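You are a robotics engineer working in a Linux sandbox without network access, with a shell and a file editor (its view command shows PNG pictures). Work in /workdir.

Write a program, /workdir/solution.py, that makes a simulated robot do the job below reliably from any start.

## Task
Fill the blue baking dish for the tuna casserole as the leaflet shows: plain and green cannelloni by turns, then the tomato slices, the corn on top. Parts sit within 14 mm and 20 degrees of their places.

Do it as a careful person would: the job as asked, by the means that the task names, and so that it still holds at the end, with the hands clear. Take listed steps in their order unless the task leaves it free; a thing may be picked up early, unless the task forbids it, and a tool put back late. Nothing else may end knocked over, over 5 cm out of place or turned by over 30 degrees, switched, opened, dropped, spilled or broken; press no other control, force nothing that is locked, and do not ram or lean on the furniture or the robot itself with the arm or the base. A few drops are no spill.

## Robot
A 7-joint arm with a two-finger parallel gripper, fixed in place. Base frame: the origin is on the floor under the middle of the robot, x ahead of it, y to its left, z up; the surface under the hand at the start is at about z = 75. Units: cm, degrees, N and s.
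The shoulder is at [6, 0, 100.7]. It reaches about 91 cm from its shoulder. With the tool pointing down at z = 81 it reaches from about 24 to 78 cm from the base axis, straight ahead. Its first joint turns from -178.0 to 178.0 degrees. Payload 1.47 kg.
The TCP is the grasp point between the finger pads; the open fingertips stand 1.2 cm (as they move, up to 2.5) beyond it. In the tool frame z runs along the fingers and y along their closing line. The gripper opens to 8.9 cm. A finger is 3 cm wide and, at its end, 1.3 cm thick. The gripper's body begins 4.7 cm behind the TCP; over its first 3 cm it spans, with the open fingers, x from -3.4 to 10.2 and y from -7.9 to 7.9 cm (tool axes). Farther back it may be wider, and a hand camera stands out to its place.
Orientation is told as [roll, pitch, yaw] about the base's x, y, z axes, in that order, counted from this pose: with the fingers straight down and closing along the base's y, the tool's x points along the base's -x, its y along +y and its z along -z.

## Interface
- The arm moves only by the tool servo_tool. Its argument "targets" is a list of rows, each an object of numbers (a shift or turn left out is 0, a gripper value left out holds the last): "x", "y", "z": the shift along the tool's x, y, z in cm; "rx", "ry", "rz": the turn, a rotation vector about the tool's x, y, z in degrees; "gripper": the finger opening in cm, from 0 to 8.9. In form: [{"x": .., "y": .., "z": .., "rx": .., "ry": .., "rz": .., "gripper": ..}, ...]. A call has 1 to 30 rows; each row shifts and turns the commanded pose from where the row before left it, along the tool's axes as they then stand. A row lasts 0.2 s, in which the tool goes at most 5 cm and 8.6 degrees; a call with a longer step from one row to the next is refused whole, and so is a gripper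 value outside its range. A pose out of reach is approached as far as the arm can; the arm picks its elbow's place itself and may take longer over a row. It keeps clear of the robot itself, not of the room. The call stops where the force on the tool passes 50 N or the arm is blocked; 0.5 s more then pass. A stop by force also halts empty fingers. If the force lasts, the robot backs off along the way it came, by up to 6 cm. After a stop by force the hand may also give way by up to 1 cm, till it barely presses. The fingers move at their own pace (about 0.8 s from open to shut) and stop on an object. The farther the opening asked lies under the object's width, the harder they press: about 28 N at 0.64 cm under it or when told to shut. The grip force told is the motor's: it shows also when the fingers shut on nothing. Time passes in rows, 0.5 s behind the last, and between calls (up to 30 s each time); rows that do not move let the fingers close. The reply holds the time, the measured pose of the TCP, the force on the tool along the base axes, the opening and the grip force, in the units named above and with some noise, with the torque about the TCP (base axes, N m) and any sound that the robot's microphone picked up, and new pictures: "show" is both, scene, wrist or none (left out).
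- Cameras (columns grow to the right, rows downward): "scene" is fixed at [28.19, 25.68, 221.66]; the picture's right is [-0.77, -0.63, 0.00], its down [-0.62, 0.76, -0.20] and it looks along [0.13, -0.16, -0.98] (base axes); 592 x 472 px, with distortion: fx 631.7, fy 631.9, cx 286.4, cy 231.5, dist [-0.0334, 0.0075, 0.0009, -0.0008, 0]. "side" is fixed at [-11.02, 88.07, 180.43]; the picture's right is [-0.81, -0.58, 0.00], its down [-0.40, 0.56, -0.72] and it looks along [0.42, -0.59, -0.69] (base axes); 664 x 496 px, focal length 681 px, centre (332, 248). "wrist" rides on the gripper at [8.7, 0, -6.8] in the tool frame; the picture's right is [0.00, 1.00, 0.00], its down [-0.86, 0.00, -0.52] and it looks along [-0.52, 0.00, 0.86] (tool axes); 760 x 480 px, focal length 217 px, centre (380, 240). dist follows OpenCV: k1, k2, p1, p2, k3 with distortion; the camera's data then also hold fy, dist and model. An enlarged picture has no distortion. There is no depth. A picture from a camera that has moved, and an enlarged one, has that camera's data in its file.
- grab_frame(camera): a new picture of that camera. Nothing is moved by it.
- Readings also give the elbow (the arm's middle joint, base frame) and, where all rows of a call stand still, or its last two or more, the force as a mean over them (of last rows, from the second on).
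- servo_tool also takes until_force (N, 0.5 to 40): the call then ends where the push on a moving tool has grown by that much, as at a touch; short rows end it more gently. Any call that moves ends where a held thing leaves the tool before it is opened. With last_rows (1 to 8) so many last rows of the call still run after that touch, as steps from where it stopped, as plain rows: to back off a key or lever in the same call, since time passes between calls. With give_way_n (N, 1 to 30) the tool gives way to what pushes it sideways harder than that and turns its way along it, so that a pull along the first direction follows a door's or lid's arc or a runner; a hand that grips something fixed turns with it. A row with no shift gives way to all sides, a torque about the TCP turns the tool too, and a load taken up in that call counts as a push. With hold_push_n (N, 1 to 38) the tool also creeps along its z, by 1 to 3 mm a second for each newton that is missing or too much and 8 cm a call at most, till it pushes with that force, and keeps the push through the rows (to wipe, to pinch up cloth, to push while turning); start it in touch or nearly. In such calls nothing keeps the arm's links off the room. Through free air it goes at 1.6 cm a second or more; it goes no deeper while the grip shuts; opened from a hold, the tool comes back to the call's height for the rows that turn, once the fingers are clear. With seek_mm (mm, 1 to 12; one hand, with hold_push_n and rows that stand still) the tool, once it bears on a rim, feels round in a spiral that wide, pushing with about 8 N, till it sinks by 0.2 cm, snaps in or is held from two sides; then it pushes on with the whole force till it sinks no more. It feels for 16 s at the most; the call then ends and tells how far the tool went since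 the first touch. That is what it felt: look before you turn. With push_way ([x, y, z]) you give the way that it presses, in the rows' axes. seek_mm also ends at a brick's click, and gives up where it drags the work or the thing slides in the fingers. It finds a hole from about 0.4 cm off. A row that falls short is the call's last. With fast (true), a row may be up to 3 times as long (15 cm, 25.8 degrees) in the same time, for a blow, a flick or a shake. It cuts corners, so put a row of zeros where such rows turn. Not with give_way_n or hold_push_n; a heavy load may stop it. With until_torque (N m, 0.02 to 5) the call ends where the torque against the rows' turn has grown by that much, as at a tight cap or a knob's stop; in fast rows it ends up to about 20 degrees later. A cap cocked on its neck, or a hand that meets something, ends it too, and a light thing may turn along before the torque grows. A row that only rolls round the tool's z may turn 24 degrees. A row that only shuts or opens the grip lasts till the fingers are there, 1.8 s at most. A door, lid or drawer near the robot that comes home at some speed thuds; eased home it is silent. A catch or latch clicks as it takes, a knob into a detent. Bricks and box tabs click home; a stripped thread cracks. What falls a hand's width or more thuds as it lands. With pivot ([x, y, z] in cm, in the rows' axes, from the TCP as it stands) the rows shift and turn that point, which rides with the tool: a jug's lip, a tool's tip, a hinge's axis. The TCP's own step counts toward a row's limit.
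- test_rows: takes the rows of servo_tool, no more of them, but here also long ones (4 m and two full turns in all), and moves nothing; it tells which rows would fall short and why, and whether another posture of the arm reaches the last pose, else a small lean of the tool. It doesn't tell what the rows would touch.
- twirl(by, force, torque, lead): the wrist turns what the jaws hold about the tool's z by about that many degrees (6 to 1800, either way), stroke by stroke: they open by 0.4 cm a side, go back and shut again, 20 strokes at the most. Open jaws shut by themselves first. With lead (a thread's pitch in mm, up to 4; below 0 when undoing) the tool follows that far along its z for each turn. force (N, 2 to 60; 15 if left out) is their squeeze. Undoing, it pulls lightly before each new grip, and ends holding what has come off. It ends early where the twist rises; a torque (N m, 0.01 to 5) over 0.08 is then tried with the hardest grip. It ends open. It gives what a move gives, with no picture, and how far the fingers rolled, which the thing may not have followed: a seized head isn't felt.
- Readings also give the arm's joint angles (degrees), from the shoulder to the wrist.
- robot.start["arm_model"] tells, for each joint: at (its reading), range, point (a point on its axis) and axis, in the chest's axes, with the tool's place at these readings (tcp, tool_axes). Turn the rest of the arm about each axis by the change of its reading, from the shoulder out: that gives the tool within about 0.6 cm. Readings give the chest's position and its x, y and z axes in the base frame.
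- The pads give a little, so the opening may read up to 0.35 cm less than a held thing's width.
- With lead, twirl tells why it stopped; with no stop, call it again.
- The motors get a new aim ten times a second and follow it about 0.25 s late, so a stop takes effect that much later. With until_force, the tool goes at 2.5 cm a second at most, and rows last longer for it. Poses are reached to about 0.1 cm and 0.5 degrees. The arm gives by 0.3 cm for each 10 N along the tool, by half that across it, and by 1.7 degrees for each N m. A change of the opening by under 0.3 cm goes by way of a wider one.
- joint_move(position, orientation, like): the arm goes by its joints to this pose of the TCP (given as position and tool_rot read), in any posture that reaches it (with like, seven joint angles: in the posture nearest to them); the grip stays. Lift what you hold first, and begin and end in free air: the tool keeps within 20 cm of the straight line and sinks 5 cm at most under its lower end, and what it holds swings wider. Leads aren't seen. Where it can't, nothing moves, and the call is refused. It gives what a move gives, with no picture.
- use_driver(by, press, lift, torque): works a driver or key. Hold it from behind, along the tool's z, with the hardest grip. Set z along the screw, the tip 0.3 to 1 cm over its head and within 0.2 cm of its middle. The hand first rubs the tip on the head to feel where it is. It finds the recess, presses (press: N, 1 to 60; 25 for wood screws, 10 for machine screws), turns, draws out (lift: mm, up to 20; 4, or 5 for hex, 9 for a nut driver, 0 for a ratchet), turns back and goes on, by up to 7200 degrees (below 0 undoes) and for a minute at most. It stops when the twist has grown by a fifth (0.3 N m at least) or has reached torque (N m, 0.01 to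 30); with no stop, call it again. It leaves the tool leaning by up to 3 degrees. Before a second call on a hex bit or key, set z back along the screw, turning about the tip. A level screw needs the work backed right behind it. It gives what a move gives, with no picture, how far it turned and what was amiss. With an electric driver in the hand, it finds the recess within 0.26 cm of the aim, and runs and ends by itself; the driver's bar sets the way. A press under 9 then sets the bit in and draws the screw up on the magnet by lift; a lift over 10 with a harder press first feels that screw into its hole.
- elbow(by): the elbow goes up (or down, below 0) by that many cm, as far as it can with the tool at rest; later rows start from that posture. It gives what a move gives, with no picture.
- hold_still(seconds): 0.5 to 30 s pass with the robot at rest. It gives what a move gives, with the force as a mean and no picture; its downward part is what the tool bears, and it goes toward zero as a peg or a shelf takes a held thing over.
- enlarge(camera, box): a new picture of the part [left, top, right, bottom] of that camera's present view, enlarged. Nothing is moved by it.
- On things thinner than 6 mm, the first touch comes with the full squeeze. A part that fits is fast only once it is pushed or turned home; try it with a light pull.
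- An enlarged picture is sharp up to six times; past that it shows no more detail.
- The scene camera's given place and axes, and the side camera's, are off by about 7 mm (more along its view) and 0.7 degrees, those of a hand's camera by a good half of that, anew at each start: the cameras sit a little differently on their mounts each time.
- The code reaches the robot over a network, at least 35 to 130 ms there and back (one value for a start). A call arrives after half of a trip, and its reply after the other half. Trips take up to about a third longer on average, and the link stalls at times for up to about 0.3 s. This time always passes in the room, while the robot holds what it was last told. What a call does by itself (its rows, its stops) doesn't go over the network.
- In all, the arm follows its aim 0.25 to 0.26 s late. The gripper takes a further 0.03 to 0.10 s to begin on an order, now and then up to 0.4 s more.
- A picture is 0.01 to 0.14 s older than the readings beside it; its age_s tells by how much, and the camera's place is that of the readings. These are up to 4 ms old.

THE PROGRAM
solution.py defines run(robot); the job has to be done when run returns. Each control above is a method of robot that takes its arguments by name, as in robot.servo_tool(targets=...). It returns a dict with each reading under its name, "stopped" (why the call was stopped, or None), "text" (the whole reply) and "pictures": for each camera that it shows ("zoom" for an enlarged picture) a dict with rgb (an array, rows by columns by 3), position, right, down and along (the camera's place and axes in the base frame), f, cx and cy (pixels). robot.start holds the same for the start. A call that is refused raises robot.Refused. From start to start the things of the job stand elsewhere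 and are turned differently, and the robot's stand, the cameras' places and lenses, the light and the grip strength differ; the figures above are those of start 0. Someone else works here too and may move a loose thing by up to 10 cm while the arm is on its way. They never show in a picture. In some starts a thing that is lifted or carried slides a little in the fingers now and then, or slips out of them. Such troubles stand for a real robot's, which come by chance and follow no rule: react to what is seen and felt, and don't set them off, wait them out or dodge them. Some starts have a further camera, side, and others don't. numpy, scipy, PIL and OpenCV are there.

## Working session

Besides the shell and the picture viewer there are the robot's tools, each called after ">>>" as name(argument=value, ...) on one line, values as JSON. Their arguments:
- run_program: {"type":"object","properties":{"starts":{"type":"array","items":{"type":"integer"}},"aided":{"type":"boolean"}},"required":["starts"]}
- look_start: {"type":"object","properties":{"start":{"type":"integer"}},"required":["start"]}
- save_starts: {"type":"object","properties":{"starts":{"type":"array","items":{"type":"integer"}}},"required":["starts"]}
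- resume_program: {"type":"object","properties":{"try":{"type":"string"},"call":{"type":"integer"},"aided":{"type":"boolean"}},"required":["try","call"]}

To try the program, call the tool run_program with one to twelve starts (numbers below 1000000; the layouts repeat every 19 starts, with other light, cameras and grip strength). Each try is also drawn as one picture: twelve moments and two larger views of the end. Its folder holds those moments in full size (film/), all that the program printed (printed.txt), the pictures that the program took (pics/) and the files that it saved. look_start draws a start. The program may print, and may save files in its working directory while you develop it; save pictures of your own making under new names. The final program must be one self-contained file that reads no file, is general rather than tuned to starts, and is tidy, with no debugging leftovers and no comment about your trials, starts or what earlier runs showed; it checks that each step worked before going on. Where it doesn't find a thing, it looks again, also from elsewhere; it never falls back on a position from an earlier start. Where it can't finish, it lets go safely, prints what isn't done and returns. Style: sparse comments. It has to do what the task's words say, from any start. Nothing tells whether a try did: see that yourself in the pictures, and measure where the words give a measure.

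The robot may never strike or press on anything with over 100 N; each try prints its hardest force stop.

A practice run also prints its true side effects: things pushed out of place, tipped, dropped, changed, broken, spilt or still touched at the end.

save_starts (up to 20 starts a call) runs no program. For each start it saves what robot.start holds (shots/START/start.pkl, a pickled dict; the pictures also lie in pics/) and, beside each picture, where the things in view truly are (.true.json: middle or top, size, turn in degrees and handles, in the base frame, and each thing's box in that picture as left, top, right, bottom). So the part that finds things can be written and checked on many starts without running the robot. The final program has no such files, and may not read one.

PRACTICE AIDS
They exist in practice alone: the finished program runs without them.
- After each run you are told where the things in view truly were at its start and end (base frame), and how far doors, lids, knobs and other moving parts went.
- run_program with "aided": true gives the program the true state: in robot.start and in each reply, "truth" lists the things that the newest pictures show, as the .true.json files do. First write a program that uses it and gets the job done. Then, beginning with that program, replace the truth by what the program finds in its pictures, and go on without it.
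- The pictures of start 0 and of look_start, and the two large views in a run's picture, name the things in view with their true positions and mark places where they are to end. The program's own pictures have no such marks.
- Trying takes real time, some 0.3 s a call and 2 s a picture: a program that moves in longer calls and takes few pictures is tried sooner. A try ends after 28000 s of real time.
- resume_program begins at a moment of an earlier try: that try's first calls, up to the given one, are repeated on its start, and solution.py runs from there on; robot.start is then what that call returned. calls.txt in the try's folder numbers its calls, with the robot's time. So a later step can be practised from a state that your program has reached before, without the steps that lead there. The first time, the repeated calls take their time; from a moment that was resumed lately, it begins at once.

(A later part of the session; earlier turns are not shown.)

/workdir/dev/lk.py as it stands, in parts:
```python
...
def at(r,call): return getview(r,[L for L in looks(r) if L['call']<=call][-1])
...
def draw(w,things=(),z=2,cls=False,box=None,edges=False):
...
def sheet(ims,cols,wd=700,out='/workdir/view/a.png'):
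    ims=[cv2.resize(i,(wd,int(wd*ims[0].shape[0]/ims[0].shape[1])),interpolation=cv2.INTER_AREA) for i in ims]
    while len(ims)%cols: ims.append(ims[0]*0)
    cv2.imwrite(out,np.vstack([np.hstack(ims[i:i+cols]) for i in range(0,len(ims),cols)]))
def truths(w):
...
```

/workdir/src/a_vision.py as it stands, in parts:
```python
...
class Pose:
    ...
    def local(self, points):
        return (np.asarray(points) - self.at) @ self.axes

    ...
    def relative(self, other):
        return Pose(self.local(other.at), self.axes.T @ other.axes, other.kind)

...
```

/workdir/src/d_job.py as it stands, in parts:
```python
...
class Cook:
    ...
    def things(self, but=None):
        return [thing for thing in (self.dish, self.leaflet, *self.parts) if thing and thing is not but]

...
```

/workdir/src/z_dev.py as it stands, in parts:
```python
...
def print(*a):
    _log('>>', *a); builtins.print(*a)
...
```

>>> run_program(starts=[38,40,41,46,47,48,51,53], aided=true)

```text
start 38: the program ran to its end; ended at 598 s after 360 calls; force stops 0; side effects: none; picture: runs/009_start38/film.png
truly, at the start (base frame, cm): blue baking dish middle [50.7, 5.5, 78.1], turned -82.0 degrees; plain cannelloni middle [39.7, 42.7, 77.2], turned 94.0 degrees; spinach cannelloni middle [52.7, 44.1, 77.0], turned -170.0 degrees; plain cannelloni middle [42.8, 34.8, 77.2], turned -85.0 degrees; spinach cannelloni middle [62.0, 34.2, 76.7], turned 49.0 degrees; plain cannelloni middle [36.5, 27.2, 77.2], turned -91.0 degrees; spinach cannelloni middle [50.3, 26.8, 77.2], turned -91.0 degrees; tomato slice middle [33.4, -16.6, 76.3], turned 145.0 degrees; corn wheel middle [66.3, -23.1, 75.9], turned 21.0 degrees; tomato slice middle [40.7, -16.6, 76.3],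 turned 124.0 degrees; corn wheel middle [55.7, -13.5, 76.7], turned -178.0 degrees; tomato slice middle [33.4, -24.4, 76.3], turned 144.0 degrees; corn wheel middle [32.9, 2.0, 75.9], turned 115.0 degrees; tomato slice middle [45.5, -24.4, 76.3], turned 84.0 degrees; corn wheel middle [55.7, -24.4, 76.7], turned 106.0 degrees; tomato slice middle [27.6, -36.7, 76.0], turned 162.0 degrees
truly, at the end (base frame, cm): blue baking dish middle [50.7, 5.5, 78.1], turned -82.0 degrees; plain cannelloni middle [51.5, 0.3, 76.8], turned 98.0 degrees; spinach cannelloni middle [51.1, 3.4, 76.8], turned 99.0 degrees; plain cannelloni middle [50.5, 7.0, 76.8], turned -82.0 degrees; spinach cannelloni middle [52.2, -3.3, 76.8], turned -82.0 degrees; plain cannelloni middle [49.6, 13.7, 76.8], turned -81.0 degrees; spinach cannelloni middle [50.2, 10.6, 76.8], turned -81.0 degrees; tomato slice middle [53.6, 5.9, 78.5], turned -144.0 degrees; corn wheel middle [47.9, 5.1, 79.9], turned 105.0 degrees; tomato slice middle [52.6, 12.6, 78.5], turned 162.0 degrees; corn wheel middle [54.3, -1.0, 79.9], turned -169.0 degrees; tomato slice middle [47.0, 11.9, 78.5], turned -163.0 degrees; corn wheel middle [52.6, 12.7, 79.9], turned 125.0 degrees; tomato slice middle [54.4, -1.0, 78.5], turned 167.0 degrees; corn wheel middle [53.6, 6.0, 79.9], turned 144.0 degrees; tomato slice middle [47.9, 5.1, 78.5], turned -114.0 degrees
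The dish is filled.

start 40: the program ran to its end; ended at 575 s after 329 calls; force stops 0; side effects: none; picture: runs/009_start40/film.png
truly, at the start (base frame, cm): blue baking dish middle [48.5, -14.8, 78.1], turned -89.0 degrees; plain cannelloni middle [34.0, 21.5, 77.2], turned 4.0 degrees; spinach cannelloni middle [53.8, 22.4, 77.1], turned -142.0 degrees; plain cannelloni middle [35.4, 12.5, 77.2], turned -90.0 degrees; spinach cannelloni middle [49.2, 12.2, 77.2], turned -89.0 degrees; plain cannelloni middle [32.5, -2.4, 76.2], turned 98.0 degrees; spinach cannelloni middle [49.0, 6.0, 77.2], turned -91.0 degrees; tomato slice middle [28.0, -34.3, 76.0], turned -22.0 degrees; corn wheel middle [34.7, -13.3, 75.9], turned -149.0 degrees; tomato slice middle [40.7, -36.6, 76.3], turned 124.0 degrees; corn wheel middle [72.7, -53.5, 75.9], turned -123.0 degrees; tomato slice middle [33.4, -44.4, 76.3], turned 144.0 degrees; corn wheel middle [67.2, -33.8, 75.9], turned 9.0 degrees; tomato slice middle [42.1, -45.2, 76.3], turned -120.0 degrees; corn wheel middle [74.5, -38.7, 75.9], turned -169.0 degrees; tomato slice middle [27.9, -53.9, 76.0], turned -4.0 degrees
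truly, at the end (base frame, cm): blue baking dish middle [48.5, -14.8, 78.1], turned -89.0 degrees; plain cannelloni middle [48.5, -13.5, 76.8], turned -89.0 degrees; spinach cannelloni middle [54.1, 29.3, 76.2], turned 48.0 degrees; plain cannelloni middle [48.1, -6.6, 76.8], turned -86.0 degrees; spinach cannelloni middle [48.6, -17.1, 76.8], turned -89.0 degrees; plain cannelloni middle [48.8, -20.5, 76.8], turned 92.0 degrees; spinach cannelloni middle [48.4, -10.1, 76.8], turned -89.0 degrees; tomato slice middle [28.0, -34.3, 76.0], turned -22.0 degrees; corn wheel middle [34.7, -13.3, 75.9], turned -149.0 degrees; tomato slice middle [40.7, -36.6, 76.3], turned 124.0 degrees; corn wheel middle [72.7, -53.5, 75.9], turned -123.0 degrees; tomato slice middle [33.4, -44.4, 76.3], turned 144.0 degrees; corn wheel middle [67.2, -33.8, 75.9], turned 9.0 degrees; tomato slice middle [42.1, -45.2, 76.3], turned -120.0 degrees; corn wheel middle [74.5, -38.7, 75.9], turned -169.0 degrees; tomato slice middle [27.9, -53.9, 76.0], turned -4.0 degrees
Trying again: the plain part slipped out.
Trying again: something is in the way in the dish.
Trying again: something is in the way in the dish.
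Trying again: something is in the way in the dish.
Trying again: the green part slipped out.
Trying again: something is in the way in the dish.
Trying again: something is in the way in the dish.
Trying again: something is in the way in the dish.
Trying again: something is in the way in the dish.
Trying again: something is in the way in the dish.
Trying again: something is in the way in the dish.
Trying again: the green part slipped out.
Trying again: stopped in row 1: the held thing left the tool; the commanded pose is now the measured one.
Trying again: something is in the way in the dish.
Trying again: something is in the way in the dish.
Trying again: something is in the way in the dish.
Trying again: something is in the way in the dish.
Trying again: something is in the way in the dish.
Trying again: something is in the way in the dish.
Trying again: the green part slipped out.
The hand couldn't withdraw fully: stopped in row 1: the held thing left the tool; the commanded pose is now the measured one.
Not done: cannelloni (1 places), tomato slices (6 places), corn (6 places).

start 41: the program ran to its end; ended at 609 s after 364 calls; force stops 0; side effects: none; picture: runs/009_start41/film.png
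truly, at the start (base frame, cm): blue baking dish middle [46.0, -0.4, 78.1], turned -9.0 degrees; plain cannelloni middle [42.4, 36.1, 77.2], turned -130.0 degrees; spinach cannelloni middle [57.0, 35.0, 76.9], turned -106.0 degrees; plain cannelloni middle [34.0, 27.5, 77.2], turned -88.0 degrees; spinach cannelloni middle [47.8, 27.7, 77.2], turned -87.0 degrees; plain cannelloni middle [35.8, 21.0, 77.2], turned -108.0 degrees; spinach cannelloni middle [44.7, 12.6, 76.2], turned 88.0 degrees; tomato slice middle [29.9, -20.5, 76.3], turned -43.0 degrees; corn wheel middle [48.4, -21.6, 76.7], turned 106.0 degrees; tomato slice middle [40.7, -21.6, 76.3], turned 124.0 degrees; corn wheel middle [55.7, -21.6, 76.7], turned 103.0 degrees; tomato slice middle [33.4, -29.4, 76.3], turned 144.0 degrees; corn wheel middle [52.9, -29.2, 76.7], turned 74.0 degrees; tomato slice middle [40.7, -29.4, 76.3], turned 137.0 degrees; corn wheel middle [49.5, -37.4, 76.7], turned 96.0 degrees; tomato slice middle [30.9, -38.1, 76.3], turned -88.0 degrees
truly, at the end (base frame, cm): blue baking dish middle [46.0, -0.4, 78.1], turned -9.0 degrees; plain cannelloni middle [48.0, -0.4, 76.8], turned 172.0 degrees; spinach cannelloni middle [44.5, -0.3, 76.8], turned -10.0 degrees; plain cannelloni middle [41.5, 0.3, 76.8], turned -10.0 degrees; spinach cannelloni middle [38.2, 0.6, 76.8], turned 171.0 degrees; plain cannelloni middle [54.5, -1.7, 76.8], turned 172.0 degrees; spinach cannelloni middle [51.1, -1.3, 76.8], turned 172.0 degrees; tomato slice middle [52.7, -4.3, 78.5], turned -7.0 degrees; corn wheel middle [52.8, -4.2, 79.9], turned 113.0 degrees; tomato slice middle [38.9, -2.4, 78.5], turned 116.0 degrees; corn wheel middle [38.7, -2.5, 79.9], turned 94.0 degrees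; tomato slice middle [53.1, 1.6, 78.5], turned 179.0 degrees; corn wheel middle [45.6, -3.5, 79.9], turned 80.0 degrees; tomato slice middle [45.8, -3.3, 78.5], turned 128.0 degrees; corn wheel middle [53.5, 1.2, 79.9], turned 117.0 degrees; tomato slice middle [46.3, 2.2, 78.5], turned -36.0 degrees
The dish is filled.

start 46: the program ran to its end; ended at 367 s after 187 calls; force stops 0; side effects: none; picture: runs/009_start46/film.png
truly, at the start (base frame, cm): blue baking dish middle [47.8, -5.4, 78.1], turned -90.0 degrees; plain cannelloni middle [37.7, 34.5, 76.8], turned 31.0 degrees; spinach cannelloni middle [48.9, 31.4, 77.2], turned 19.0 degrees; plain cannelloni middle [36.5, 22.1, 77.2], turned -88.0 degrees; spinach cannelloni middle [50.3, 22.2, 77.2], turned -87.0 degrees; plain cannelloni middle [31.4, 12.3, 77.2], turned 159.0 degrees; spinach cannelloni middle [44.0, 8.3, 76.2], turned -90.0 degrees; tomato slice middle [32.5, -8.0, 75.5], turned -33.0 degrees; corn wheel middle [59.3, -16.7, 75.9], turned -4.0 degrees; tomato slice middle [38.7, -24.2, 76.3], turned 97.0 degrees; corn wheel middle [56.9, -33.7, 76.7], turned 161.0 degrees; tomato slice middle [28.1, -31.0, 76.0], turned -109.0 degrees; corn wheel middle [69.7, -30.7, 75.9], turned -127.0 degrees; tomato slice middle [40.7, -34.4, 76.3], turned 137.0 degrees; corn wheel middle [71.3, -40.0, 75.9], turned 90.0 degrees; tomato slice middle [33.4, -42.2, 76.3], turned 119.0 degrees
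truly, at the end (base frame, cm): blue baking dish middle [60.7, 0.3, 78.1], turned -116.0 degrees; plain cannelloni middle [57.7, -2.2, 76.8], turned -114.0 degrees; spinach cannelloni middle [57.3, -7.4, 79.1], turned 65.0 degrees; plain cannelloni middle [55.5, -8.1, 76.8], turned -115.0 degrees; spinach cannelloni middle [56.4, -5.0, 76.8], turned -115.0 degrees; plain cannelloni middle [44.1, -16.6, 76.2], turned -140.0 degrees; spinach cannelloni middle [66.2, 8.8, 76.9], turned 64.0 degrees; tomato slice middle [32.5, -8.0, 75.5], turned -33.0 degrees; corn wheel middle [59.3, -16.7, 75.9], turned -4.0 degrees; tomato slice middle [38.8, -24.3, 76.3], turned 97.0 degrees; corn wheel middle [57.5, -37.7, 76.7], turned 168.0 degrees; tomato slice middle [28.1, -31.0, 76.0], turned -109.0 degrees; corn wheel middle [69.7, -30.7, 75.9], turned -127.0 degrees; tomato slice middle [40.7, -34.6, 76.3], turned 136.0 degrees; corn wheel middle [71.3, -40.0, 75.9], turned 90.0 degrees; tomato slice middle [33.3, -42.3, 76.3], turned 118.0 degrees
Trying again: there's no room to grasp the green part.
Trying again: there's no room to grasp the green part.
Trying again: there's no room to grasp the green part.
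Trying again: there's no room to grasp the green part.
Trying again: there's no room to grasp the green part.
Trying again: there's no room to grasp the green part.
Trying again: there's no room to grasp the green part.
Trying again: there's no room to grasp the green part.
Trying again: there's no room to grasp the green part.
Trying again: there's no room to grasp the green part.
Trying again: there's no room to grasp the green part.
Trying again: there's no room to grasp the green part.
Trying again: there's no room to grasp the green part.
Trying again: there's no room to grasp the green part.
Trying again: there's no room to grasp the green part.
Trying again: there's no room to grasp the green part.
Trying again: there's no room to grasp the green part.
Trying again: there's no room to grasp the green part.
Trying again: there's no room to grasp the green part.
Trying again: there's no room to grasp the green part.
Trying again: there's no room to grasp the green part.
Trying again: there's no room to grasp the green part.
Trying again: there's no room to grasp the green part.
Trying again: there's no room to grasp the green part.
Not done: cannelloni (6 places), tomato slices (6 places), corn (6 places).

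start 47: the program ran to its end; ended at 602 s after 379 calls; force stops 0; side effects: none; picture: runs/009_start47/film.png
truly, at the start (base frame, cm): blue baking dish middle [37.6, 37.1, 78.1], turned -45.0 degrees; plain cannelloni middle [0.9, 49.4, 77.2], turned -63.0 degrees; spinach cannelloni middle [20.2, 78.2, 76.2], turned -117.0 degrees; plain cannelloni middle [10.6, 47.5, 77.2], turned -43.0 degrees; spinach cannelloni middle [20.2, 57.4, 77.2], turned -42.0 degrees; plain cannelloni middle [10.5, 40.0, 77.2], turned 136.0 degrees; spinach cannelloni middle [24.7, 53.1, 77.2], turned -44.0 degrees; tomato slice middle [36.6, 10.1, 76.0], turned 116.0 degrees; corn wheel middle [28.3, 22.2, 75.9], turned 5.0 degrees; tomato slice middle [49.1, 19.7, 76.3], turned -87.0 degrees; corn wheel middle [37.3, 19.7, 75.9], turned 141.0 degrees; tomato slice middle [47.9, 6.4, 76.3], turned -171.0 degrees; corn wheel middle [61.5, 17.8, 76.7], turned -28.0 degrees; tomato slice middle [53.1, 11.5, 76.3], turned -178.0 degrees; corn wheel middle [75.6, 29.6, 75.9], turned 141.0 degrees; tomato slice middle [51.2, -4.1, 76.0], turned -113.0 degrees
truly, at the end (base frame, cm): blue baking dish middle [37.6, 37.1, 78.1], turned -45.0 degrees; plain cannelloni middle [41.0, 33.4, 76.8], turned -44.0 degrees; spinach cannelloni middle [43.5, 31.2, 76.8], turned 136.0 degrees; plain cannelloni middle [31.8, 43.0, 76.8], turned -46.0 degrees; spinach cannelloni middle [34.1, 40.6, 76.8], turned -45.0 degrees; plain cannelloni middle [36.4, 38.0, 76.8], turned 135.0 degrees; spinach cannelloni middle [38.9, 35.8, 76.8], turned -45.0 degrees; tomato slice middle [44.2, 34.2, 78.5], turned 117.0 degrees; corn wheel middle [34.3, 44.1, 79.9], turned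 22.0 degrees; tomato slice middle [34.7, 44.0, 78.5], turned -49.0 degrees; corn wheel middle [44.2, 34.1, 79.9], turned 156.0 degrees; tomato slice middle [30.4, 39.9, 78.5], turned -157.0 degrees; corn wheel middle [40.4, 29.9, 79.9], turned 1.0 degrees; tomato slice middle [39.5, 39.2, 78.5], turned -164.0 degrees; corn wheel middle [35.4, 35.0, 79.9], turned 171.0 degrees; tomato slice middle [35.4, 34.9, 78.5], turned -50.0 degrees
The dish is filled.

start 48: the program ran to its end; ended at 640 s after 401 calls; force stops 0; side effects: none; picture: runs/009_start48/film.png
truly, at the start (base frame, cm): blue baking dish middle [34.2, 41.5, 78.1], turned -46.0 degrees; plain cannelloni middle [4.3, 64.2, 77.1], turned -134.0 degrees; spinach cannelloni middle [6.1, 69.6, 76.8], turned -134.0 degrees; plain cannelloni middle [8.2, 52.7, 77.2], turned -39.0 degrees; spinach cannelloni middle [23.5, 71.9, 76.8], turned -14.0 degrees; plain cannelloni middle [12.9, 48.7, 77.2], turned -39.0 degrees; spinach cannelloni middle [25.0, 60.8, 77.2], turned -57.0 degrees; tomato slice middle [33.9, 14.4, 76.2], turned -169.0 degrees; corn wheel middle [49.5, 26.0, 76.7], turned 151.0 degrees; tomato slice middle [44.1, 20.6, 76.3], turned 169.0 degrees; corn wheel middle [22.0, 28.9, 75.9], turned -142.0 degrees; tomato slice middle [44.4, 9.9, 76.3], turned -171.0 degrees; corn wheel middle [55.6, 31.3, 76.7], turned 111.0 degrees; tomato slice middle [49.6, 15.1, 76.3], turned -178.0 degrees; corn wheel middle [70.9, 29.1, 75.9], turned 136.0 degrees; tomato slice middle [48.3, 0.2, 76.2], turned 53.0 degrees
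truly, at the end (base frame, cm): blue baking dish middle [34.2, 41.5, 78.1], turned -46.0 degrees; plain cannelloni middle [37.7, 37.9, 76.8], turned 133.0 degrees; spinach cannelloni middle [40.1, 35.6, 76.8], turned 134.0 degrees; plain cannelloni middle [33.0, 42.7, 76.8], turned -46.0 degrees; spinach cannelloni middle [35.3, 40.2, 76.8], turned -46.0 degrees; plain cannelloni middle [28.0, 47.1, 76.8], turned -44.0 degrees; spinach cannelloni middle [30.7, 45.0, 76.8], turned -46.0 degrees; tomato slice middle [41.1, 38.7, 78.5], turned -154.0 degrees; corn wheel middle [41.1, 38.4, 79.9], turned 164.0 degrees; tomato slice middle [31.5, 48.5, 78.5], turned -147.0 degrees; corn wheel middle [31.2, 48.6, 79.9], turned 157.0 degrees; tomato slice middle [27.1, 44.6, 78.5], turned -128.0 degrees; corn wheel middle [36.2, 43.6, 79.9], turned 141.0 degrees; tomato slice middle [36.2, 43.6, 78.5], turned -118.0 degrees; corn wheel middle [37.1, 34.7, 79.9], turned 166.0 degrees; tomato slice middle [32.0, 39.8, 78.5], turned 98.0 degrees
Trying again: the plain part isn't where it was.
Trying again: something is in the way in the dish.
Trying again: a finger is held up beside the tomato part.
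The dish is filled.

start 51: the program ran to its end; ended at 701 s after 432 calls; force stops 0; side effects: none; picture: runs/009_start51/film.png
truly, at the start (base frame, cm): blue baking dish middle [32.6, 47.8, 78.1], turned -43.0 degrees; plain cannelloni middle [-0.3, 67.8, 77.0], turned -85.0 degrees; spinach cannelloni middle [14.0, 77.8, 77.2], turned -14.0 degrees; plain cannelloni middle [7.5, 59.0, 77.2], turned 128.0 degrees; spinach cannelloni middle [23.9, 76.5, 77.0], turned -54.0 degrees; plain cannelloni middle [11.8, 56.3, 77.2], turned -46.0 degrees; spinach cannelloni middle [21.9, 65.8, 77.2], turned -46.0 degrees; tomato slice middle [37.9, 21.3, 76.3], turned -172.0 degrees; corn wheel middle [39.8, 57.5, 75.9], turned -55.0 degrees; tomato slice middle [43.3, 26.3, 76.3], turned 166.0 degrees; corn wheel middle [53.8, 40.9, 76.7], turned 50.0 degrees; tomato slice middle [43.2, 15.6, 76.3], turned -174.0 degrees; corn wheel middle [68.5, 41.3, 75.9], turned 153.0 degrees; tomato slice middle [48.6, 20.6, 76.3], turned 179.0 degrees; corn wheel middle [56.6, 34.6, 76.7], turned -39.0 degrees; tomato slice middle [48.5, 9.9, 76.3], turned 161.0 degrees
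truly, at the end (base frame, cm): blue baking dish middle [32.7, 47.8, 78.1], turned -43.0 degrees; plain cannelloni middle [37.0, 44.3, 76.8], turned -44.0 degrees; spinach cannelloni middle [33.8, 46.9, 76.8], turned -42.0 degrees; plain cannelloni middle [31.5, 49.1, 76.8], turned 137.0 degrees; spinach cannelloni middle [38.8, 41.7, 76.8], turned -44.0 degrees; plain cannelloni middle [26.7, 53.5, 76.8], turned -43.0 degrees; spinach cannelloni middle [28.9, 51.2, 76.8], turned -43.0 degrees; tomato slice middle [40.1, 45.4, 78.5], turned -139.0 degrees; corn wheel middle [39.7, 45.1, 79.9], turned -69.0 degrees; tomato slice middle [29.5, 54.5, 78.5], turned -142.0 degrees; corn wheel middle [34.5, 50.0, 79.9], turned 67.0 degrees; tomato slice middle [25.5, 50.3, 78.5], turned -106.0 degrees; corn wheel middle [30.6, 45.8, 79.9], turned 171.0 degrees; tomato slice middle [34.7, 50.0, 78.5], turned -141.0 degrees; corn wheel middle [25.3, 50.4, 79.9], turned -38.0 degrees; tomato slice middle [30.6, 45.8, 78.5], turned 178.0 degrees
Trying again: the green part slipped out.
Trying again: stopped in row 1: the held thing left the tool; the commanded pose is now the measured one.
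Trying again: something is in the way in the dish.
Trying again: something is in the way in the dish.
Trying again: something is in the way in the dish.
Trying again: something is in the way in the dish.
The dish is filled.

start 53: the program ran to its end; ended at 782 s after 422 calls; force stops 0; side effects: none; picture: runs/009_start53/film.png
truly, at the start (base frame, cm): blue baking dish middle [40.1, 43.4, 78.1], turned -108.0 degrees; plain cannelloni middle [8.2, 68.5, 77.2], turned 27.0 degrees; spinach cannelloni middle [14.4, 76.1, 76.9], turned -102.0 degrees; plain cannelloni middle [19.2, 60.6, 77.2], turned 27.0 degrees; spinach cannelloni middle [24.4, 70.3, 77.2], turned -45.0 degrees; plain cannelloni middle [15.9, 50.3, 77.2], turned -160.0 degrees; spinach cannelloni middle [30.2, 63.5, 77.2], turned -130.0 degrees; tomato slice middle [46.0, 22.5, 76.3], turned -170.0 degrees; corn wheel middle [56.6, 33.1, 76.7], turned 151.0 degrees; tomato slice middle [51.1, 27.6, 76.3], turned 169.0 degrees; corn wheel middle [67.7, 48.2, 75.9], turned 45.0 degrees; tomato slice middle [51.5, 17.0, 76.3], turned -171.0 degrees; corn wheel middle [62.1, 27.6, 76.7], turned 136.0 degrees; tomato slice middle [56.6, 22.1, 76.3], turned -178.0 degrees; corn wheel middle [67.2, 32.7, 76.7], turned 151.0 degrees; tomato slice middle [59.3, 6.5, 76.1], turned -175.0 degrees
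truly, at the end (base frame, cm): blue baking dish middle [40.1, 43.4, 78.1], turned -108.0 degrees; plain cannelloni middle [38.6, 38.1, 76.8], turned -107.0 degrees; spinach cannelloni middle [37.5, 35.2, 76.8], turned -108.0 degrees; plain cannelloni middle [40.6, 44.5, 76.8], turned -109.0 degrees; spinach cannelloni middle [39.5, 41.3, 76.8], turned -107.0 degrees; plain cannelloni middle [42.3, 51.2, 76.8], turned -107.0 degrees; spinach cannelloni middle [41.7, 47.6, 76.8], turned 72.0 degrees; tomato slice middle [40.6, 35.8, 78.5], turned -112.0 degrees; corn wheel middle [45.3, 49.4, 79.9], turned 163.0 degrees; tomato slice middle [45.1, 49.0, 78.5], turned 151.0 degrees; corn wheel middle [35.4, 37.6, 79.9], turned -17.0 degrees; tomato slice middle [39.5, 50.8, 78.5], turned 127.0 degrees; corn wheel middle [40.6, 35.7, 79.9], turned 148.0 degrees; tomato slice middle [42.9, 42.6, 78.5], turned -61.0 degrees; corn wheel middle [42.9, 42.6, 79.9], turned -166.0 degrees; tomato slice middle [37.2, 44.4, 78.5], turned 0.0 degrees
Trying again: something is in the way in the dish.
Trying again: the hand can't be lined up with the place.
The dish is filled.
```

```bash
cd /workdir && cat > dev/lg.sh <<'E'
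#!/bin/bash
# lg.sh run [from to] : compact log
f=$(ls -d /workdir/runs/*$1 | tail -1)/log.txt
awk -v a=${2:-0} -v b=${3:-99999} '{n=substr($2,2)+0} n>=a && n<=b' $f | sed -E 's/ +/ /g; s/\[ /[/g; s/ \]/]/g; s/; the commanded pose[a-z ,]*//; s/ J \[.*//; s/stopped in row/row/; s/Trying again: //' | cut -c1-${W:-170}
E
chmod +x dev/lg.sh; dev/lg.sh 009_start46 0 85 | grep -v "over:"; echo; dev/lg.sh 009_start40 0 175 | grep -v -E "over:|grip 3"
```

```text
 29 #17 READY mount [0.14 0.07 -0.91 -0.35 0.07 0.04] dish [47.77 -5.52] -90 leaflet [64.27 -3.52] -87 {'plain': 4, 'green': 3, 'tomato': 6, 'corn': 6}
 40 #19 SEE
 47 #23 PICK plain [31.44 12.26 77.22] tilt 10 err [-0.02 0.05 -0.03] yaw -2 tilt 10/11 post [28. 42. 4. 9.] 4.9
 52 #26 feel short 0.10 off [0.05 -0.07] F [-1.0, -0.1, -0.2] 
 53 #27 grip 1.60 -> 3.14 28.1 F [-0.1, -0.2, 0.3]
 58 #30 held change [-0.15 0.16 0.01] 0 share 0.92
 61 #32 PUT [-8.75 0.] at [-8.1 0. 1.8] tilt 4 fall 0.0 held [0.09 0.16 2.08] post [42. -2. 0. 4.]
 67 #33 feel short 0.70 off [0.08 0.02] F [-0.1, 0.3, -0.7] touch
 68 #34 grip 3.59 -> 3.62 0.1 F [0.3, 0.3, 0.0]
 72 #37 SEE p0.8,-0.1,0.2/0(0.6)
 82 #41 PICK green [48.91 31.3 77.19] tilt 1 err [-0.1 -0.02 0.01] yaw -1 tilt 1/0 post [53. 72. 0. 0.] 4.9
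 87 #44 feel short 0.10 off [0.01 0.04] F [-0.1, 0.2, -0.1] 
 88 #45 grip 1.60 -> 3.10 27.7 F [0.2, 0.6, -0.7]
 94 #48 held change [-0.17 0.13 -0.03] 1 share 0.97
 96 #50 PUT [-5.25 0.] at [-4.59 0. 3.6] tilt 0 fall 1.8 held [0.15 0.13 2.11] post [42. 1. 1. -0.]
 101 #51 feel short -0.05 off [0.16 0.08] F [-0.4, -0.2, -0.4] 
 102 #52 grip 3.55 -> 3.51 0.1 F [-0.4, 0.0, -0.9]
 105 #55 SEE p0.8,-0.1,0.3/2(0.6) g0.8,0.2,0.3/0(0.7)
 114 #59 PICK plain [37.62 34.57 76.94] tilt 7 err [0.08 -0.03 -0.15] yaw 0 tilt 7/8 post [47. 74. 4. -6.] 4.9
 119 #62 feel short 0.20 off [-0.04 -0.03] F [-0.2, 0.0, 0.4] 
 120 #63 grip 1.60 -> 3.12 27.6 F [0.6, -0.2, 0.1]
 127 #66 held change [-0.08 0.14 -0.11] 0 share 0.95
 129 #68 PUT [-1.75 0.] at [-1.23 0. 3.4] tilt 0 fall 1.6 held [0.11 0.14 2.29] post [42. 6. 0. -1.]
 133 #69 feel short -0.15 off [-0.04 -0.29] F [-0.7, 0.6, -0.4] 
 135 #70 grip 3.57 -> 3.55 0.1 F [-0.2, 0.4, -0.5]
 138 #73 SEE p0.8,-0.1,0.3/1(0.6) g0.8,0.2,0.8/3(0.6) p0.4,-0.1,0.2/0(0.4)
 146 #77 PICK green [50.31 22.07 77.19] tilt 1 err [0. 0.13 0.01] yaw -0 tilt 1/0 post [49. -24. 0. 0.] 4.9
 151 #80 feel short 0.07 off [-0.02 0.07] F [0.1, -0.3, -0.4] 
 152 #81 grip 1.60 -> 3.07 27.9 F [-0.1, 0.5, 0.6]
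 157 #84 held change [-0.1 0.16 0.02] 1 share 0.97

 30 #17 READY mount [-0.33 -0.28 -0.03 -0.59 -0.3 -0.07] dish [48.58 -14.86] -88 leaflet [62.08 -5.36] -99 {'plain': 3, 'green': 3, 'tomato': 6, 'corn': 6}
 41 #19 SEE
 49 #25 PICK plain [35.53 12.52 77.28] tilt 0 err [0.14 -0.02 -0.08] yaw 0 tilt 0/0 post [32. -23. -10. 14.] 4.9
 55 #28 feel short -0.03 off [-0.06 0.] F [-0.5, -0.7, 1.4] touch
 58 #30 grip 1.60 -> 3.18 25.1 F [-0.8, 0.0, -0.1]
 59 #31 PARK False
 62 #33 held change [-0.18 -0.01 -0.02] 1 share 0.79
 65 #35 PUT [-8.75 0.] at [-8.4 0. 1.8] tilt 0 fall 0.0 held [0.18 -0.01 2.34] post [43. 13. -11. 13.]
 71 #36 feel short 0.59 off [-0.02 -0.06] F [-0.2, 0.2, 0.7] touch
 75 #40 SEE p0.6,-0.3,0.2/1(0.6)
 80 #44 PICK green [49.12 5.88 77.28] tilt 0 err [0.13 0.12 -0.08] yaw 0 tilt 0/0 post [44. -8. 0. 0.] 4.9
 85 #47 feel short 0.04 off [0.03 0.04] F [0.3, 0.7, -0.2] 
 86 #48 grip 1.60 -> 3.07 24.5 F [0.3, -0.8, -0.6]
 90 #51 held change [-0.1 0.03 -0.03] 1 share 0.95
 91 #53 PUT [-5.25 0.] at [-4.74 0. 3.6] tilt 0 fall 1.8 held [0.06 0.02 2.03] post [44. 15. 1. -0.]
 96 #54 feel short 0.08 off [-0.04 0.09] F [0.1, 0.3, -1.3] 
 102 #58 SEE p0.7,-0.3,0.2/1(0.6) g0.6,-0.1,0.3/0(0.5)
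 109 #62 PICK plain [34.07 21.49 77.34] tilt 1 err [-0.01 0.06 -0.14] yaw 0 tilt 1/0 post [35. 57. 0. 0.] 4.9
 114 #65 feel short -0.04 off [-0.03 -0.05] F [0.8, 0.2, 0.0] 
 116 #66 grip 1.60 -> 3.11 24.8 F [-0.6, 0.1, 0.3]
 119 #68 STOP row 8: the held thing left the tool[44. 9.58 86.47] [0.8, -3.1, -0.1] 1.62
 119 #68 >> the plain part slipped out.
 122 #70 SEE p0.7,-0.3,0.3/1(0.6) g0.6,-0.1,0.4/0(0.5)
 128 #74 PICK plain [37.06 18.93 77.25] tilt 1 err [-0.06 0.07 -0.05] yaw 0 tilt 1/0 post [36. 54. 0. 0.] 4.9
 133 #77 feel short -0.07 off [-0.03 -0.01] F [0.4, -0.1, -1.0] 
 134 #78 grip 1.60 -> 3.06 25.2 F [-0.5, -0.1, 0.5]
 139 #81 held change [-0.3 0.03 0.03] 1 share 0.92
 141 #83 PUT [-1.75 0.] at [-1.23 -0. 4.] tilt 0 fall 2.2 held [0.33 0.03 1.87] post [44. 19. 0. 0.]
 145 #84 feel short -0.00 off [-0. 0.] F [0.1, -0.4, -0.9] 
 150 #88 SEE p0.6,-0.2,0.2/1(0.6) g0.7,-0.1,0.4/1(0.5) p0.5,-0.1,0.2/1(0.5)
 156 #92 PICK green [49.25 12.11 77.18] tilt 1 err [0.05 0.09 0.02] yaw 0 tilt 1/0 post [45. -14. 0. 0.] 4.9
 161 #95 feel short 0.03 off [-0.01 0.09] F [0.7, -0.5, 0.2] 
 163 #96 grip 1.60 -> 3.12 24.8 F [0.1, 0.5, 0.9]
 167 #99 held change [-0.13 0.04 0.08] 1 share 0.95
 169 #101 PUT [1.75 0.] at [2.13 -0. 3.6] tilt 0 fall 1.8 held [0.16 0.04 1.92] post [46. 23. 1. 0.]
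 173 #102 feel short -0.01 off [0.07 0.03] F [-0.7, -0.2, -1.5] 
 177 #106 SEE p0.7,-0.3,0.2/1(0.6) g0.7,-0.1,0.5/1(0.5) p0.5,-0.1,0.3/1(0.5) g0.5,0.0,0.2/0(0.6)
 187 #112 PICK plain [32.14 -8.01 76.29] tilt 1 err [0.14 0.03 -0.09] yaw 1 tilt 1/180 post [26. 27. 0. 0.] 4.9
 192 #115 feel short 0.06 off [-0.03 -0.01] F [0.0, 0.3, -0.4] 
 193 #116 grip 1.60 -> 3.08 25.1 F [0.4, -0.9, 0.9]
 197 #119 held change [-0. 0.03 0.03] 0 share 0.92
 199 #121 PUT [5.25 0.] at [5.64 0. 3.6] tilt 0 fall 1.8 held [1.52 0.03 2.] post [46. 28. 0. 0.]
 203 #122 feel short 0.04 off [0.02 -0.09] F [0.0, -0.3, -0.6] 
 208 #126 SEE p0.6,-0.3,0.2/1(0.6) g0.7,-0.1,0.4/2(0.5) p0.5,-0.1,0.3/1(0.5) g0.5,0.0,0.4/3(0.6) p0.4,0.1,0.2/1(0.5)
 216 #130 PICK green [53.9 22.29 77.09] tilt 8 err [0.15 -0. 0.03] yaw 2 tilt 8/12 post [53. -75. 5. -6.] 4.9
 221 #133 feel short -0.01 off [-0.09 -0.02] F [1.1, 0.6, 0.4] 
 222 #134 grip 1.60 -> 3.18 24.8 F [0.5, -0.1, 0.2]
 228 #137 held change [-0.03 0.04 0.06] 0 share 0.95
 231 #139 PUT [8.75 0.] at [9. 0. 4.] tilt 4 fall 2.2 held [-0.01 0.04 1.91] post [49. 30. 0. -4.]
 234 #140 feel short 2.56 off [0.03 0.15] F [-0.5, 0.6, 0.5] touch
 235 #141 >> something is in the way in the dish.
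 238 #143 held change [-0.01 -0.01 0.04] 0 share 0.95
 240 #145 PUT [8.75 0.] at [9. 0. 4.] tilt 4 fall 2.2 held [0.01 0.03 1.86] post [49. 31. 0. -4.]
 243 #146 feel short 2.60 off [-0.05 0.19] F [-0.5, 1.3, 0.8] touch
 244 #147 >> something is in the way in the dish.
 247 #149 held change [0.01 0.01 -0.02] 0 share 0.95
 249 #151 PUT [8.75 0.] at [9. 0. 4.] tilt 4 fall 2.2 held [-0. 0.05 1.88] post [49. 31. 0. -4.]
 252 #152 feel short 2.53 off [0.11 0.09] F [0.5, 0.4, 0.2] touch
 253 #153 >> something is in the way in the dish.
 264 #156 feel short 0.30 off [0.13 -0.12] F [0.0, -0.5, 0.6] touch
 270 #160 SEE p0.6,-0.2,0.2/1(0.6) g0.7,-0.1,0.5/1(0.5) p0.5,-0.1,0.3/1(0.5) g0.5,0.0,0.4/3(0.6) p0.4,0.1,0.2/1(0.5)
 276 #164 PICK green [54.12 22.35 77.05] tilt 8 err [0.12 -0.06 -0.03] yaw 1 tilt 8/11 post [53. -75. 5. -6.] 4.9
 280 #167 feel short 0.02 off [-0.05 -0.04] F [-1.0, -0.4, -0.2] 
 282 #168 grip 1.60 -> 3.19 24.6 F [0.2, 1.1, 0.7]
 285 #170 STOP row 1: the held thing left the tool[53.24 23.12 86.48] [1.1, -2.0, -0.3] 1.65
 285 #170 >> the green part slipped out.
 288 #172 SEE p0.6,-0.3,0.2/1(0.6) g0.7,-0.1,0.5/1(0.5) p0.5,-0.1,0.3/2(0.5) g0.5,0.0,0.4/3(0.6) p0.4,0.1,0.2/1(0.5)
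```

```bash
cd /workdir && dev/lg.sh 009_start46 86 140 | grep -v -E "over:|no room|held change" | head -40; for s in 48 51 53; do echo; echo $s; dev/lg.sh 009_start$s | grep -B3 -E ">> .*(\.)" | grep -v -E "over:|held change|filled|^--" | cut -c1-130 | head -24; done
```

```text
 159 #86 PUT [1.75 0.] at [1.98 0. 3.6] tilt 0 fall 1.8 held [0.11 0.16 2.05] post [42. 11. 1. 0.]
 163 #87 feel short -0.02 off [0.02 -0.07] F [0.4, 0.0, -0.6] 
 165 #88 grip 3.52 -> 3.51 0.1 F [-0.2, -0.2, -0.7]
 168 #91 SEE p0.8,-0.1,0.3/1(0.6) g0.8,0.2,0.8/3(0.6) p0.4,-0.1,0.3/1(0.4) g0.1,0.0,0.5/4(0.2)
 174 #95 PICK plain [36.63 21.94 77.35] tilt 0 err [0.13 0.17 -0.15] yaw -0 tilt 0/0 post [38. -34. 0. 0.] 4.9
 180 #98 feel short 0.08 off [0.11 -0.1] F [0.0, -0.1, 0.7] 
 181 #99 grip 1.60 -> 3.09 27.8 F [-0.2, -0.1, 0.2]
 188 #104 PUT [5.25 0.] at [5.19 0. 3.8] tilt 0 fall 2.0 held [-0.08 0.15 2.11] post [43. 15. 1. -0.]
 192 #105 feel short -0.01 off [-0.13 0.11] F [-0.3, -0.3, -1.3] 
 194 #106 grip 3.54 -> 3.50 0.0 F [0.0, 0.7, -0.1]
 197 #109 SEE p0.8,-0.1,0.3/1(0.6) g0.9,0.2,0.8/3(0.6) p0.4,-0.1,0.3/1(0.4) g0.2,0.1,0.7/6(0.2) p-0.0,-0.2,0.3/2(0.2)
 207 #113 PICK green [43.79 8.16 75.75] tilt 3 err [-0.22 0.14 0.45] yaw 0 tilt 3/180 post [39. -12. 0. 0.] 4.9
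 215 #116 feel short 0.17 off [0.03 -0.14] F [0.0, 0.2, 0.8] touch
 222 #118 grip 1.60 -> 3.55 28.4 F [-1.3, -4.7, 2.5]
 230 #123 dish moved inf
 240 #127 dish moved inf
 254 #131 PUT [8.75 0.] at [8.25 0. 4.2] tilt 12 fall 2.4 held [-1.56 0.06 2.51] post [59. -32. 27. -2.]
 259 #132 feel short -0.14 off [-0.04 -0.08] F [-0.3, 0.6, -1.0] 
 260 #133 grip 3.13 -> 3.10 0.1 F [-0.2, 1.1, 1.2]
 268 #140 SEE g-1.8,1.6,0.1/1(2.1) p-1.8,1.7,0.0/1(2.4) g1.0,-0.9,0.5/2(1.8)

48
 147 #87 feel short 0.04 off [0.04 0.05] F [-0.4, 0.4, -0.3] 
 148 #88 grip 3.59 -> 3.59 0.0 F [0.4, 0.0, -0.6]
 151 #91 SEE p0.7,-0.6,0.4/3(0.7) g0.6,-0.1,0.6/3(0.3) p0.1,-0.1,0.1/0(0.1) g-0.0,-0.1,0.2/2(0.1)
 156 #93 >> the plain part isn't where it was.
 310 #189 PUT [0. 2.8] at [-0. 2.88 3.8] tilt 0 fall 0.3 held [-0.04 0.05 1.84] post [53. 34. 0. 3.]
 314 #190 feel short 2.25 off [0.14 0.05] F [0.9, -0.6, 0.2] touch
 315 #191 >> something is in the way in the dish.
 392 #238 SEE t-0.2,-0.4,-0.1/6(0.2) t-0.0,-0.2,-0.2/5 t0.0,-0.0,-0.0/6(0.1) t0.0,0.0,-0.1/0(0.2) t0.1,0.0,-0.2/6(0.3)
 398 #242 PICK tomato [48.34 0.32 76.12] tilt 16 err [-0.03 -0.2 0.12] yaw 0 tilt 16/17 post [42. 0. 10. 13.] 7.0
 404 #245 feel short 1.03 off [-0.06 -0.06] F [0.7, 0.4, 0.9] touch
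 404 #245 >> a finger is held up beside the tomato part.
 633 #396 feel short 0.57 off [-0.03 0.01] F [0.0, -0.5, 0.9] touch
 634 #397 grip 4.59 -> 4.61 0.0 F [-1.1, 0.0, 0.3]
 638 #400 SEE c-0.2,-0.2,0.1/1 c-0.1,-0.2,0.1/1 c0.0,0.1,-0.0/0(0.2) c-0.1,-0.1,0.1/1(0.2) c0.0,-0.0,0.0/1(0.2) c0.1,-0.1,0.1/2(0.

51
 147 #84 feel short 0.08 off [0.01 0.02] F [0.1, 0.8, -1.2] 
 148 #85 grip 1.60 -> 3.11 22.0 F [-0.7, 0.5, -0.4]
 150 #86 STOP row 4: the held thing left the tool[12.93 74.48 86.47] [-0.5, 0.8, 0.3] 1.61
 150 #86 >> the green part slipped out.
 151 #87 STOP row 1: the held thing left the tool[12.82 74.42 86.47] [0.4, 1.0, 0.7] 1.61
 151 #87 >> row 1: the held thing left the tool.
 263 #154 PUT [8.75 0.] at [8.85 0. 3.8] tilt 4 fall 2.0 held [0.11 -0.13 1.89] post [53. -5. 3. -2.]
 267 #155 feel short 1.19 off [-0.01 0.04] F [1.1, -0.8, -0.7] touch
 268 #156 >> something is in the way in the dish.
 273 #160 PUT [8.75 0.] at [8.85 0. 3.8] tilt 4 fall 2.0 held [0.19 -0.12 1.82] post [53. -5. 3. -2.]
 277 #161 feel short 1.16 off [-0.08 0.] F [-1.0, 1.7, -0.1] touch
 278 #162 >> something is in the way in the dish.
 283 #166 PUT [8.75 0.] at [8.85 -0. 3.8] tilt 4 fall 2.0 held [0.18 -0.14 1.84] post [53. -5. 3. -2.]
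 286 #167 feel short 2.63 off [0.08 0.16] F [-0.1, 0.5, -0.5] touch
 287 #168 >> something is in the way in the dish.
 320 #188 PUT [8.75 0.] at [8.85 0. 3.6] tilt 4 fall 1.8 held [-0.09 -0.12 2.05] post [53. -5. 4. -3.]
 324 #189 feel short 2.51 off [-0.05 0.17] F [0.0, 0.8, -0.3] touch
 324 #190 >> something is in the way in the dish.
 694 #427 feel short 0.57 off [0.28 -0.01] F [-0.5, -0.5, -0.4] touch
 695 #428 grip 4.60 -> 4.62 0.0 F [0.1, -0.1, -0.3]
 698 #431 SEE c-0.3,-0.4,-0.0/1(0.4) c-0.1,-0.0,0.1/2(0.2) c-0.1,-0.0,0.0/1 c-0.1,-0.1,0.0/3 c-0.1,0.0,-0.0/2(0.2) c-0.1,0.1,0.1/2

53
 273 #141 PUT [8.75 0.] at [8.85 0. 4.] tilt 0 fall 2.2 held [0.48 0.08 1.66] post [47. -67. -0. -0.]
 276 #142 feel short 2.58 off [-0.06 -0.04] F [0.1, 1.3, -1.2] touch
 277 #143 >> something is in the way in the dish.
 324 #155 >> the hand can't be lined up with the place.
 772 #417 feel short 0.51 off [0.13 0.09] F [0.9, 0.0, 0.7] touch
 774 #418 grip 4.63 -> 4.59 0.2 F [-0.6, -0.4, -0.4]
 778 #421 SEE c-0.0,-0.1,-0.0/2 c-0.1,0.1,0.1/1 c0.0,-0.1,-0.1/1(0.1) c-0.2,0.3,0.0/3(0.4) c-0.1,0.0,-0.0/3(0.2) c0.2,-0.0,0.0/3(0
```

```bash
cd /workdir/dev && python - <<'E'
from lk import *
ws=[at('009_start46',c) for c in (110,112,120,122)]
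sheet([draw(w,w.things if i<2 else []) for i,w in enumerate(ws)],2,800)
w=ws[1]; d=w.things[0]; print([(t.kind,d.local(t.at),t.yaw) for t in truths(w)[:8]]); print(d.relative(w.tool).at, w.opening)
E
```

```text
[('dish', array([-0.14, -0.04,  0.  ]), np.float64(-89.99999999999999)), ('plain', array([-1.44, -0.05,  1.8 ]), np.float64(-1.0)), ('green', array([-4.84,  0.14,  1.8 ]), np.float64(-1.0)), ('plain', array([ 5.16, -0.22,  1.8 ]), np.float64(0.0)), ('green', array([ 1.86, -0.03,  1.8 ]), np.float64(0.0)), ('plain', array([-8.24, -0.07,  1.8 ]), np.float64(-179.0)), ('green', array([-13.83,  -3.89,   1.2 ]), np.float64(0.0)), ('tomato', array([  2.51, -15.33,   0.5 ]), np.float64(-33.0))]
[-13.69  -3.75   7.81] 4.89
```

View /workdir/view/a.png

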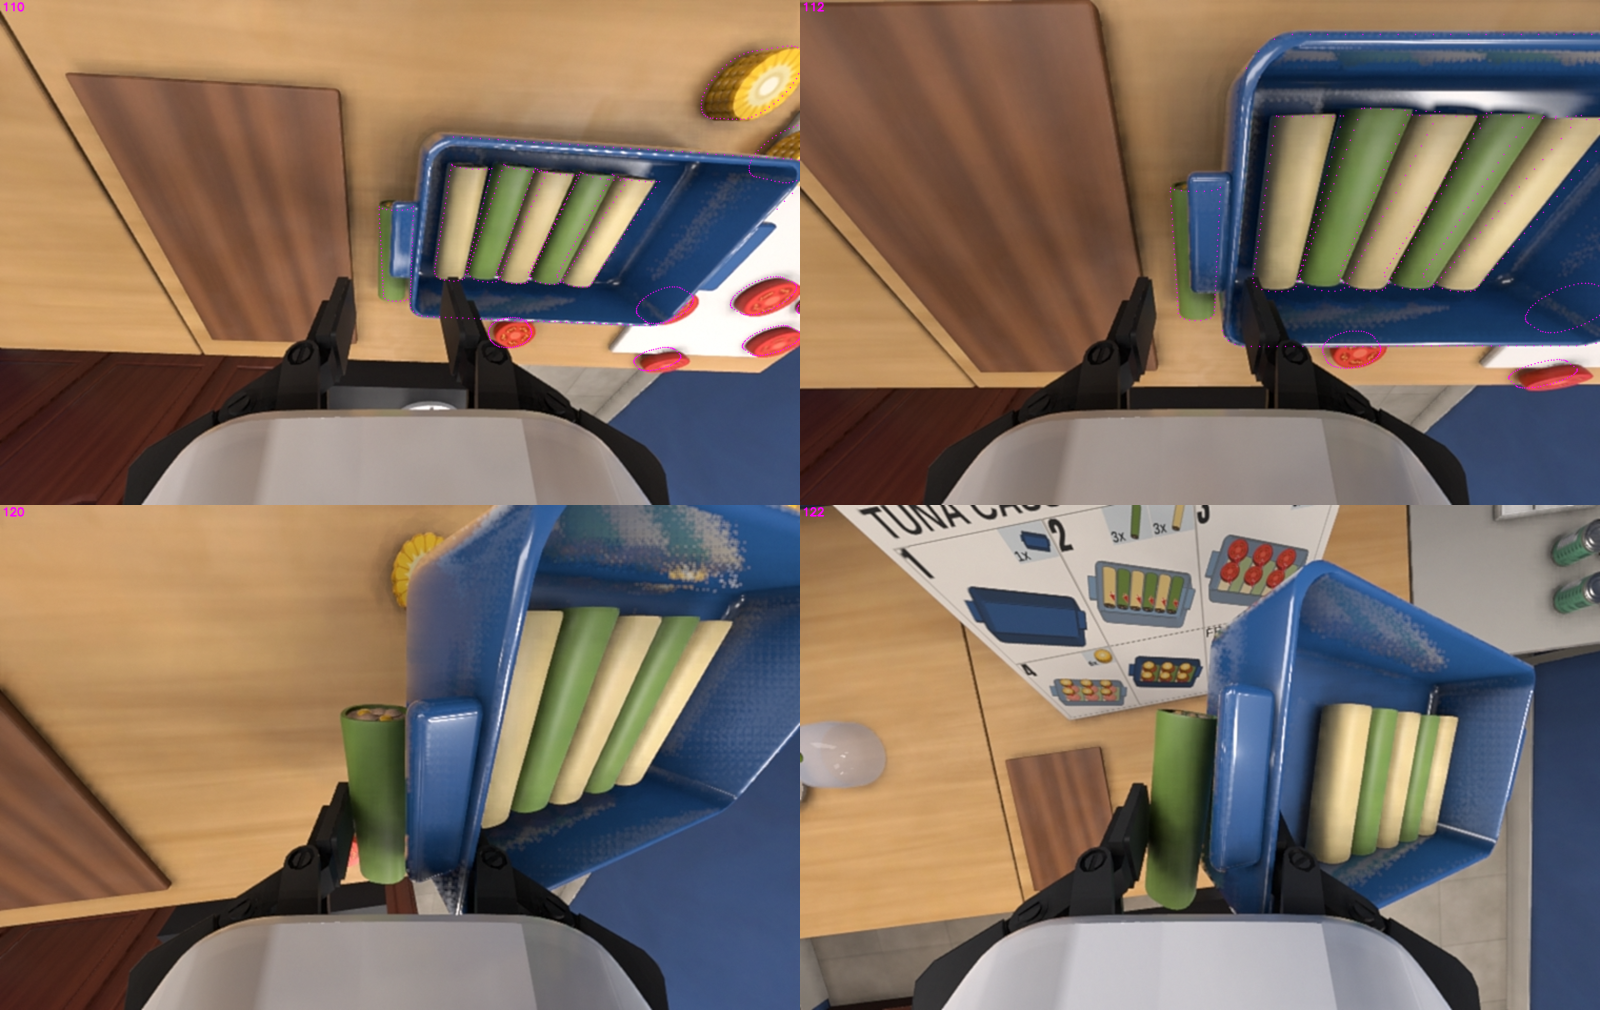

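```bash
cd /workdir && dev/lg.sh 009_start48 186 197; dev/lg.sh 009_start48 242 253;  echo; dev/lg.sh 009_start53 143 160 | cut -c1-120; grep -h -E "dish moved|SOUND|END" runs/009*/log.txt | cut -c1-100; cd dev; python - <<'E'
from lk import *
ws=[at('009_start48',c) for c in (92,241,187,192)]
sheet([draw(w,w.things) for i,w in enumerate(ws)],2,760)
E
```

```text
 309 #187 held change [0.05 0.1 -0.09] 1 share 0.95
 309 #187 over: dish [0.34 0.08 0.01] yaw 1 tilt 0/0 | held [0.21 0.06 0.01] yaw 0 tilt 1/2
 310 #189 PUT [0. 2.8] at [-0. 2.88 3.8] tilt 0 fall 0.3 held [-0.04 0.05 1.84] post [53. 34. 0. 3.]
 314 #190 feel short 2.25 off [0.14 0.05] F [0.9, -0.6, 0.2] touch
 315 #191 >> something is in the way in the dish.
 317 #193 held change [-0.04 -0.01 0.03] 0 share 0.97
 317 #193 over: dish [0.31 0.07 0.02] yaw 1 tilt 0/0 | held [0.19 0.03 -0.08] yaw 0 tilt 0/3
 320 #195 PUT [0. 2.8] at [0. 2.88 3.8] tilt 0 fall 0.3 held [0.01 0.04 1.82] post [53. 34. 0. 3.]
 324 #196 feel short 0.07 off [0.01 -0.07] F [0.3, 0.6, 0.7] 
 325 #197 grip 5.53 -> 5.48 0.0 F [0.1, 0.1, 0.1]
 398 #242 PICK tomato [48.34 0.32 76.12] tilt 16 err [-0.03 -0.2 0.12] yaw 0 tilt 16/17 post [42. 0. 10. 13.] 7.0
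 404 #245 feel short 1.03 off [-0.06 -0.06] F [0.7, 0.4, 0.9] touch
 404 #245 >> a finger is held up beside the tomato part.
 409 #248 SEE t-0.2,-0.4,-0.1/5(0.2) t-0.2,0.0,-0.0/2 t0.0,-0.0,0.0/7(0.1) t-0.0,0.0,-0.1/0(0.2) t0.1,0.0,-0.2/5(0.3)
 415 #252 PICK tomato [48.33 0.28 76.13] tilt 14 err [0.11 -0.14 0.09] yaw 0 tilt 14/17 post [42. 30. 10. 10.] 7.0

 277 #143 >> something is in the way in the dish.
 280 #145 held change [0. 0.04 -0.] 0 share 0.94
 280 #145 over: dish [0.23 0.11 0.] yaw -0 tilt 0/0 | held [0.13 0.08 -0.02] yaw -0 tilt 0/0
 289 #147 held change [0.66 -0.1 -0.65] 4 share 0.76
 289 #147 dish moved 0.6
 289 #147 over: dish [0.1 -0.04 -0.] yaw 1 tilt 0/0 | held [-0.54 0.03 0.62] yaw -0 tilt 4/0
 297 #149 held change [-0.61 0.11 0.67] 4 share 0.94
 297 #149 dish moved 0.6
 297 #149 over: dish [0.22 0.11 0.02] yaw -1 tilt 0/0 | held [0.06 0.09 0.03] yaw -0 tilt 4/5
 306 #151 held change [0.71 -0.12 -0.68] 4 share 0.82
 306 #151 dish moved 0.7
 306 #151 over: dish [-0.03 0.04 0.] yaw 2 tilt 0/0 | held [-0.57 0.02 0.63] yaw -1 tilt 4/1
 314 #153 held change [-0.63 0.11 0.74] 4 share 0.94
 314 #153 dish moved 0.6
 314 #153 over: dish [0.15 0.12 0.] yaw -0 tilt 0/0 | held [0.14 0.09 0.03] yaw -1 tilt 6/6
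 324 #155 held change [0.46 -0.11 -0.43] 3 share 0.78
 324 #155 over: dish [-0.09 -0.15 -0.] yaw -0 tilt 0/0 | held [-0.32 -0.04 0.43] yaw -1 tilt 2/1
 324 #155 >> the hand can't be lined up with the place.
 334 #157 held change [-0.47 0.09 0.47] 3 share 0.94
 334 #157 over: dish [0.22 0.09 0.] yaw -0 tilt 0/0 | held [0.13 0.05 -0.06] yaw -1 tilt 5/5
 339 #159 PUT [8.75 0.] at [8.85 0. 4.] tilt 0 fall 2.2 held [0.47 0.09 1.66] post [47. -66. -0. -0.]
 343 #160 feel short 1.39 off [0.01 -0.06] F [0.1, 0.9, 0.4] touch
  598 #361 END cpu 50
  575 #330 END cpu 76
  609 #365 END cpu 57
  230 #123   dish moved inf
  240 #127   dish moved inf
  367 #188 END cpu 104
  602 #380 END cpu 50
  640 #402 END cpu 53
   64 #30   dish moved 10.0
   66 #32   dish moved 9.9
  701 #433 END cpu 62
  289 #147   dish moved 0.6
  297 #149   dish moved 0.6
  306 #151   dish moved 0.7
  314 #153   dish moved 0.6
  782 #423 END cpu 78
```

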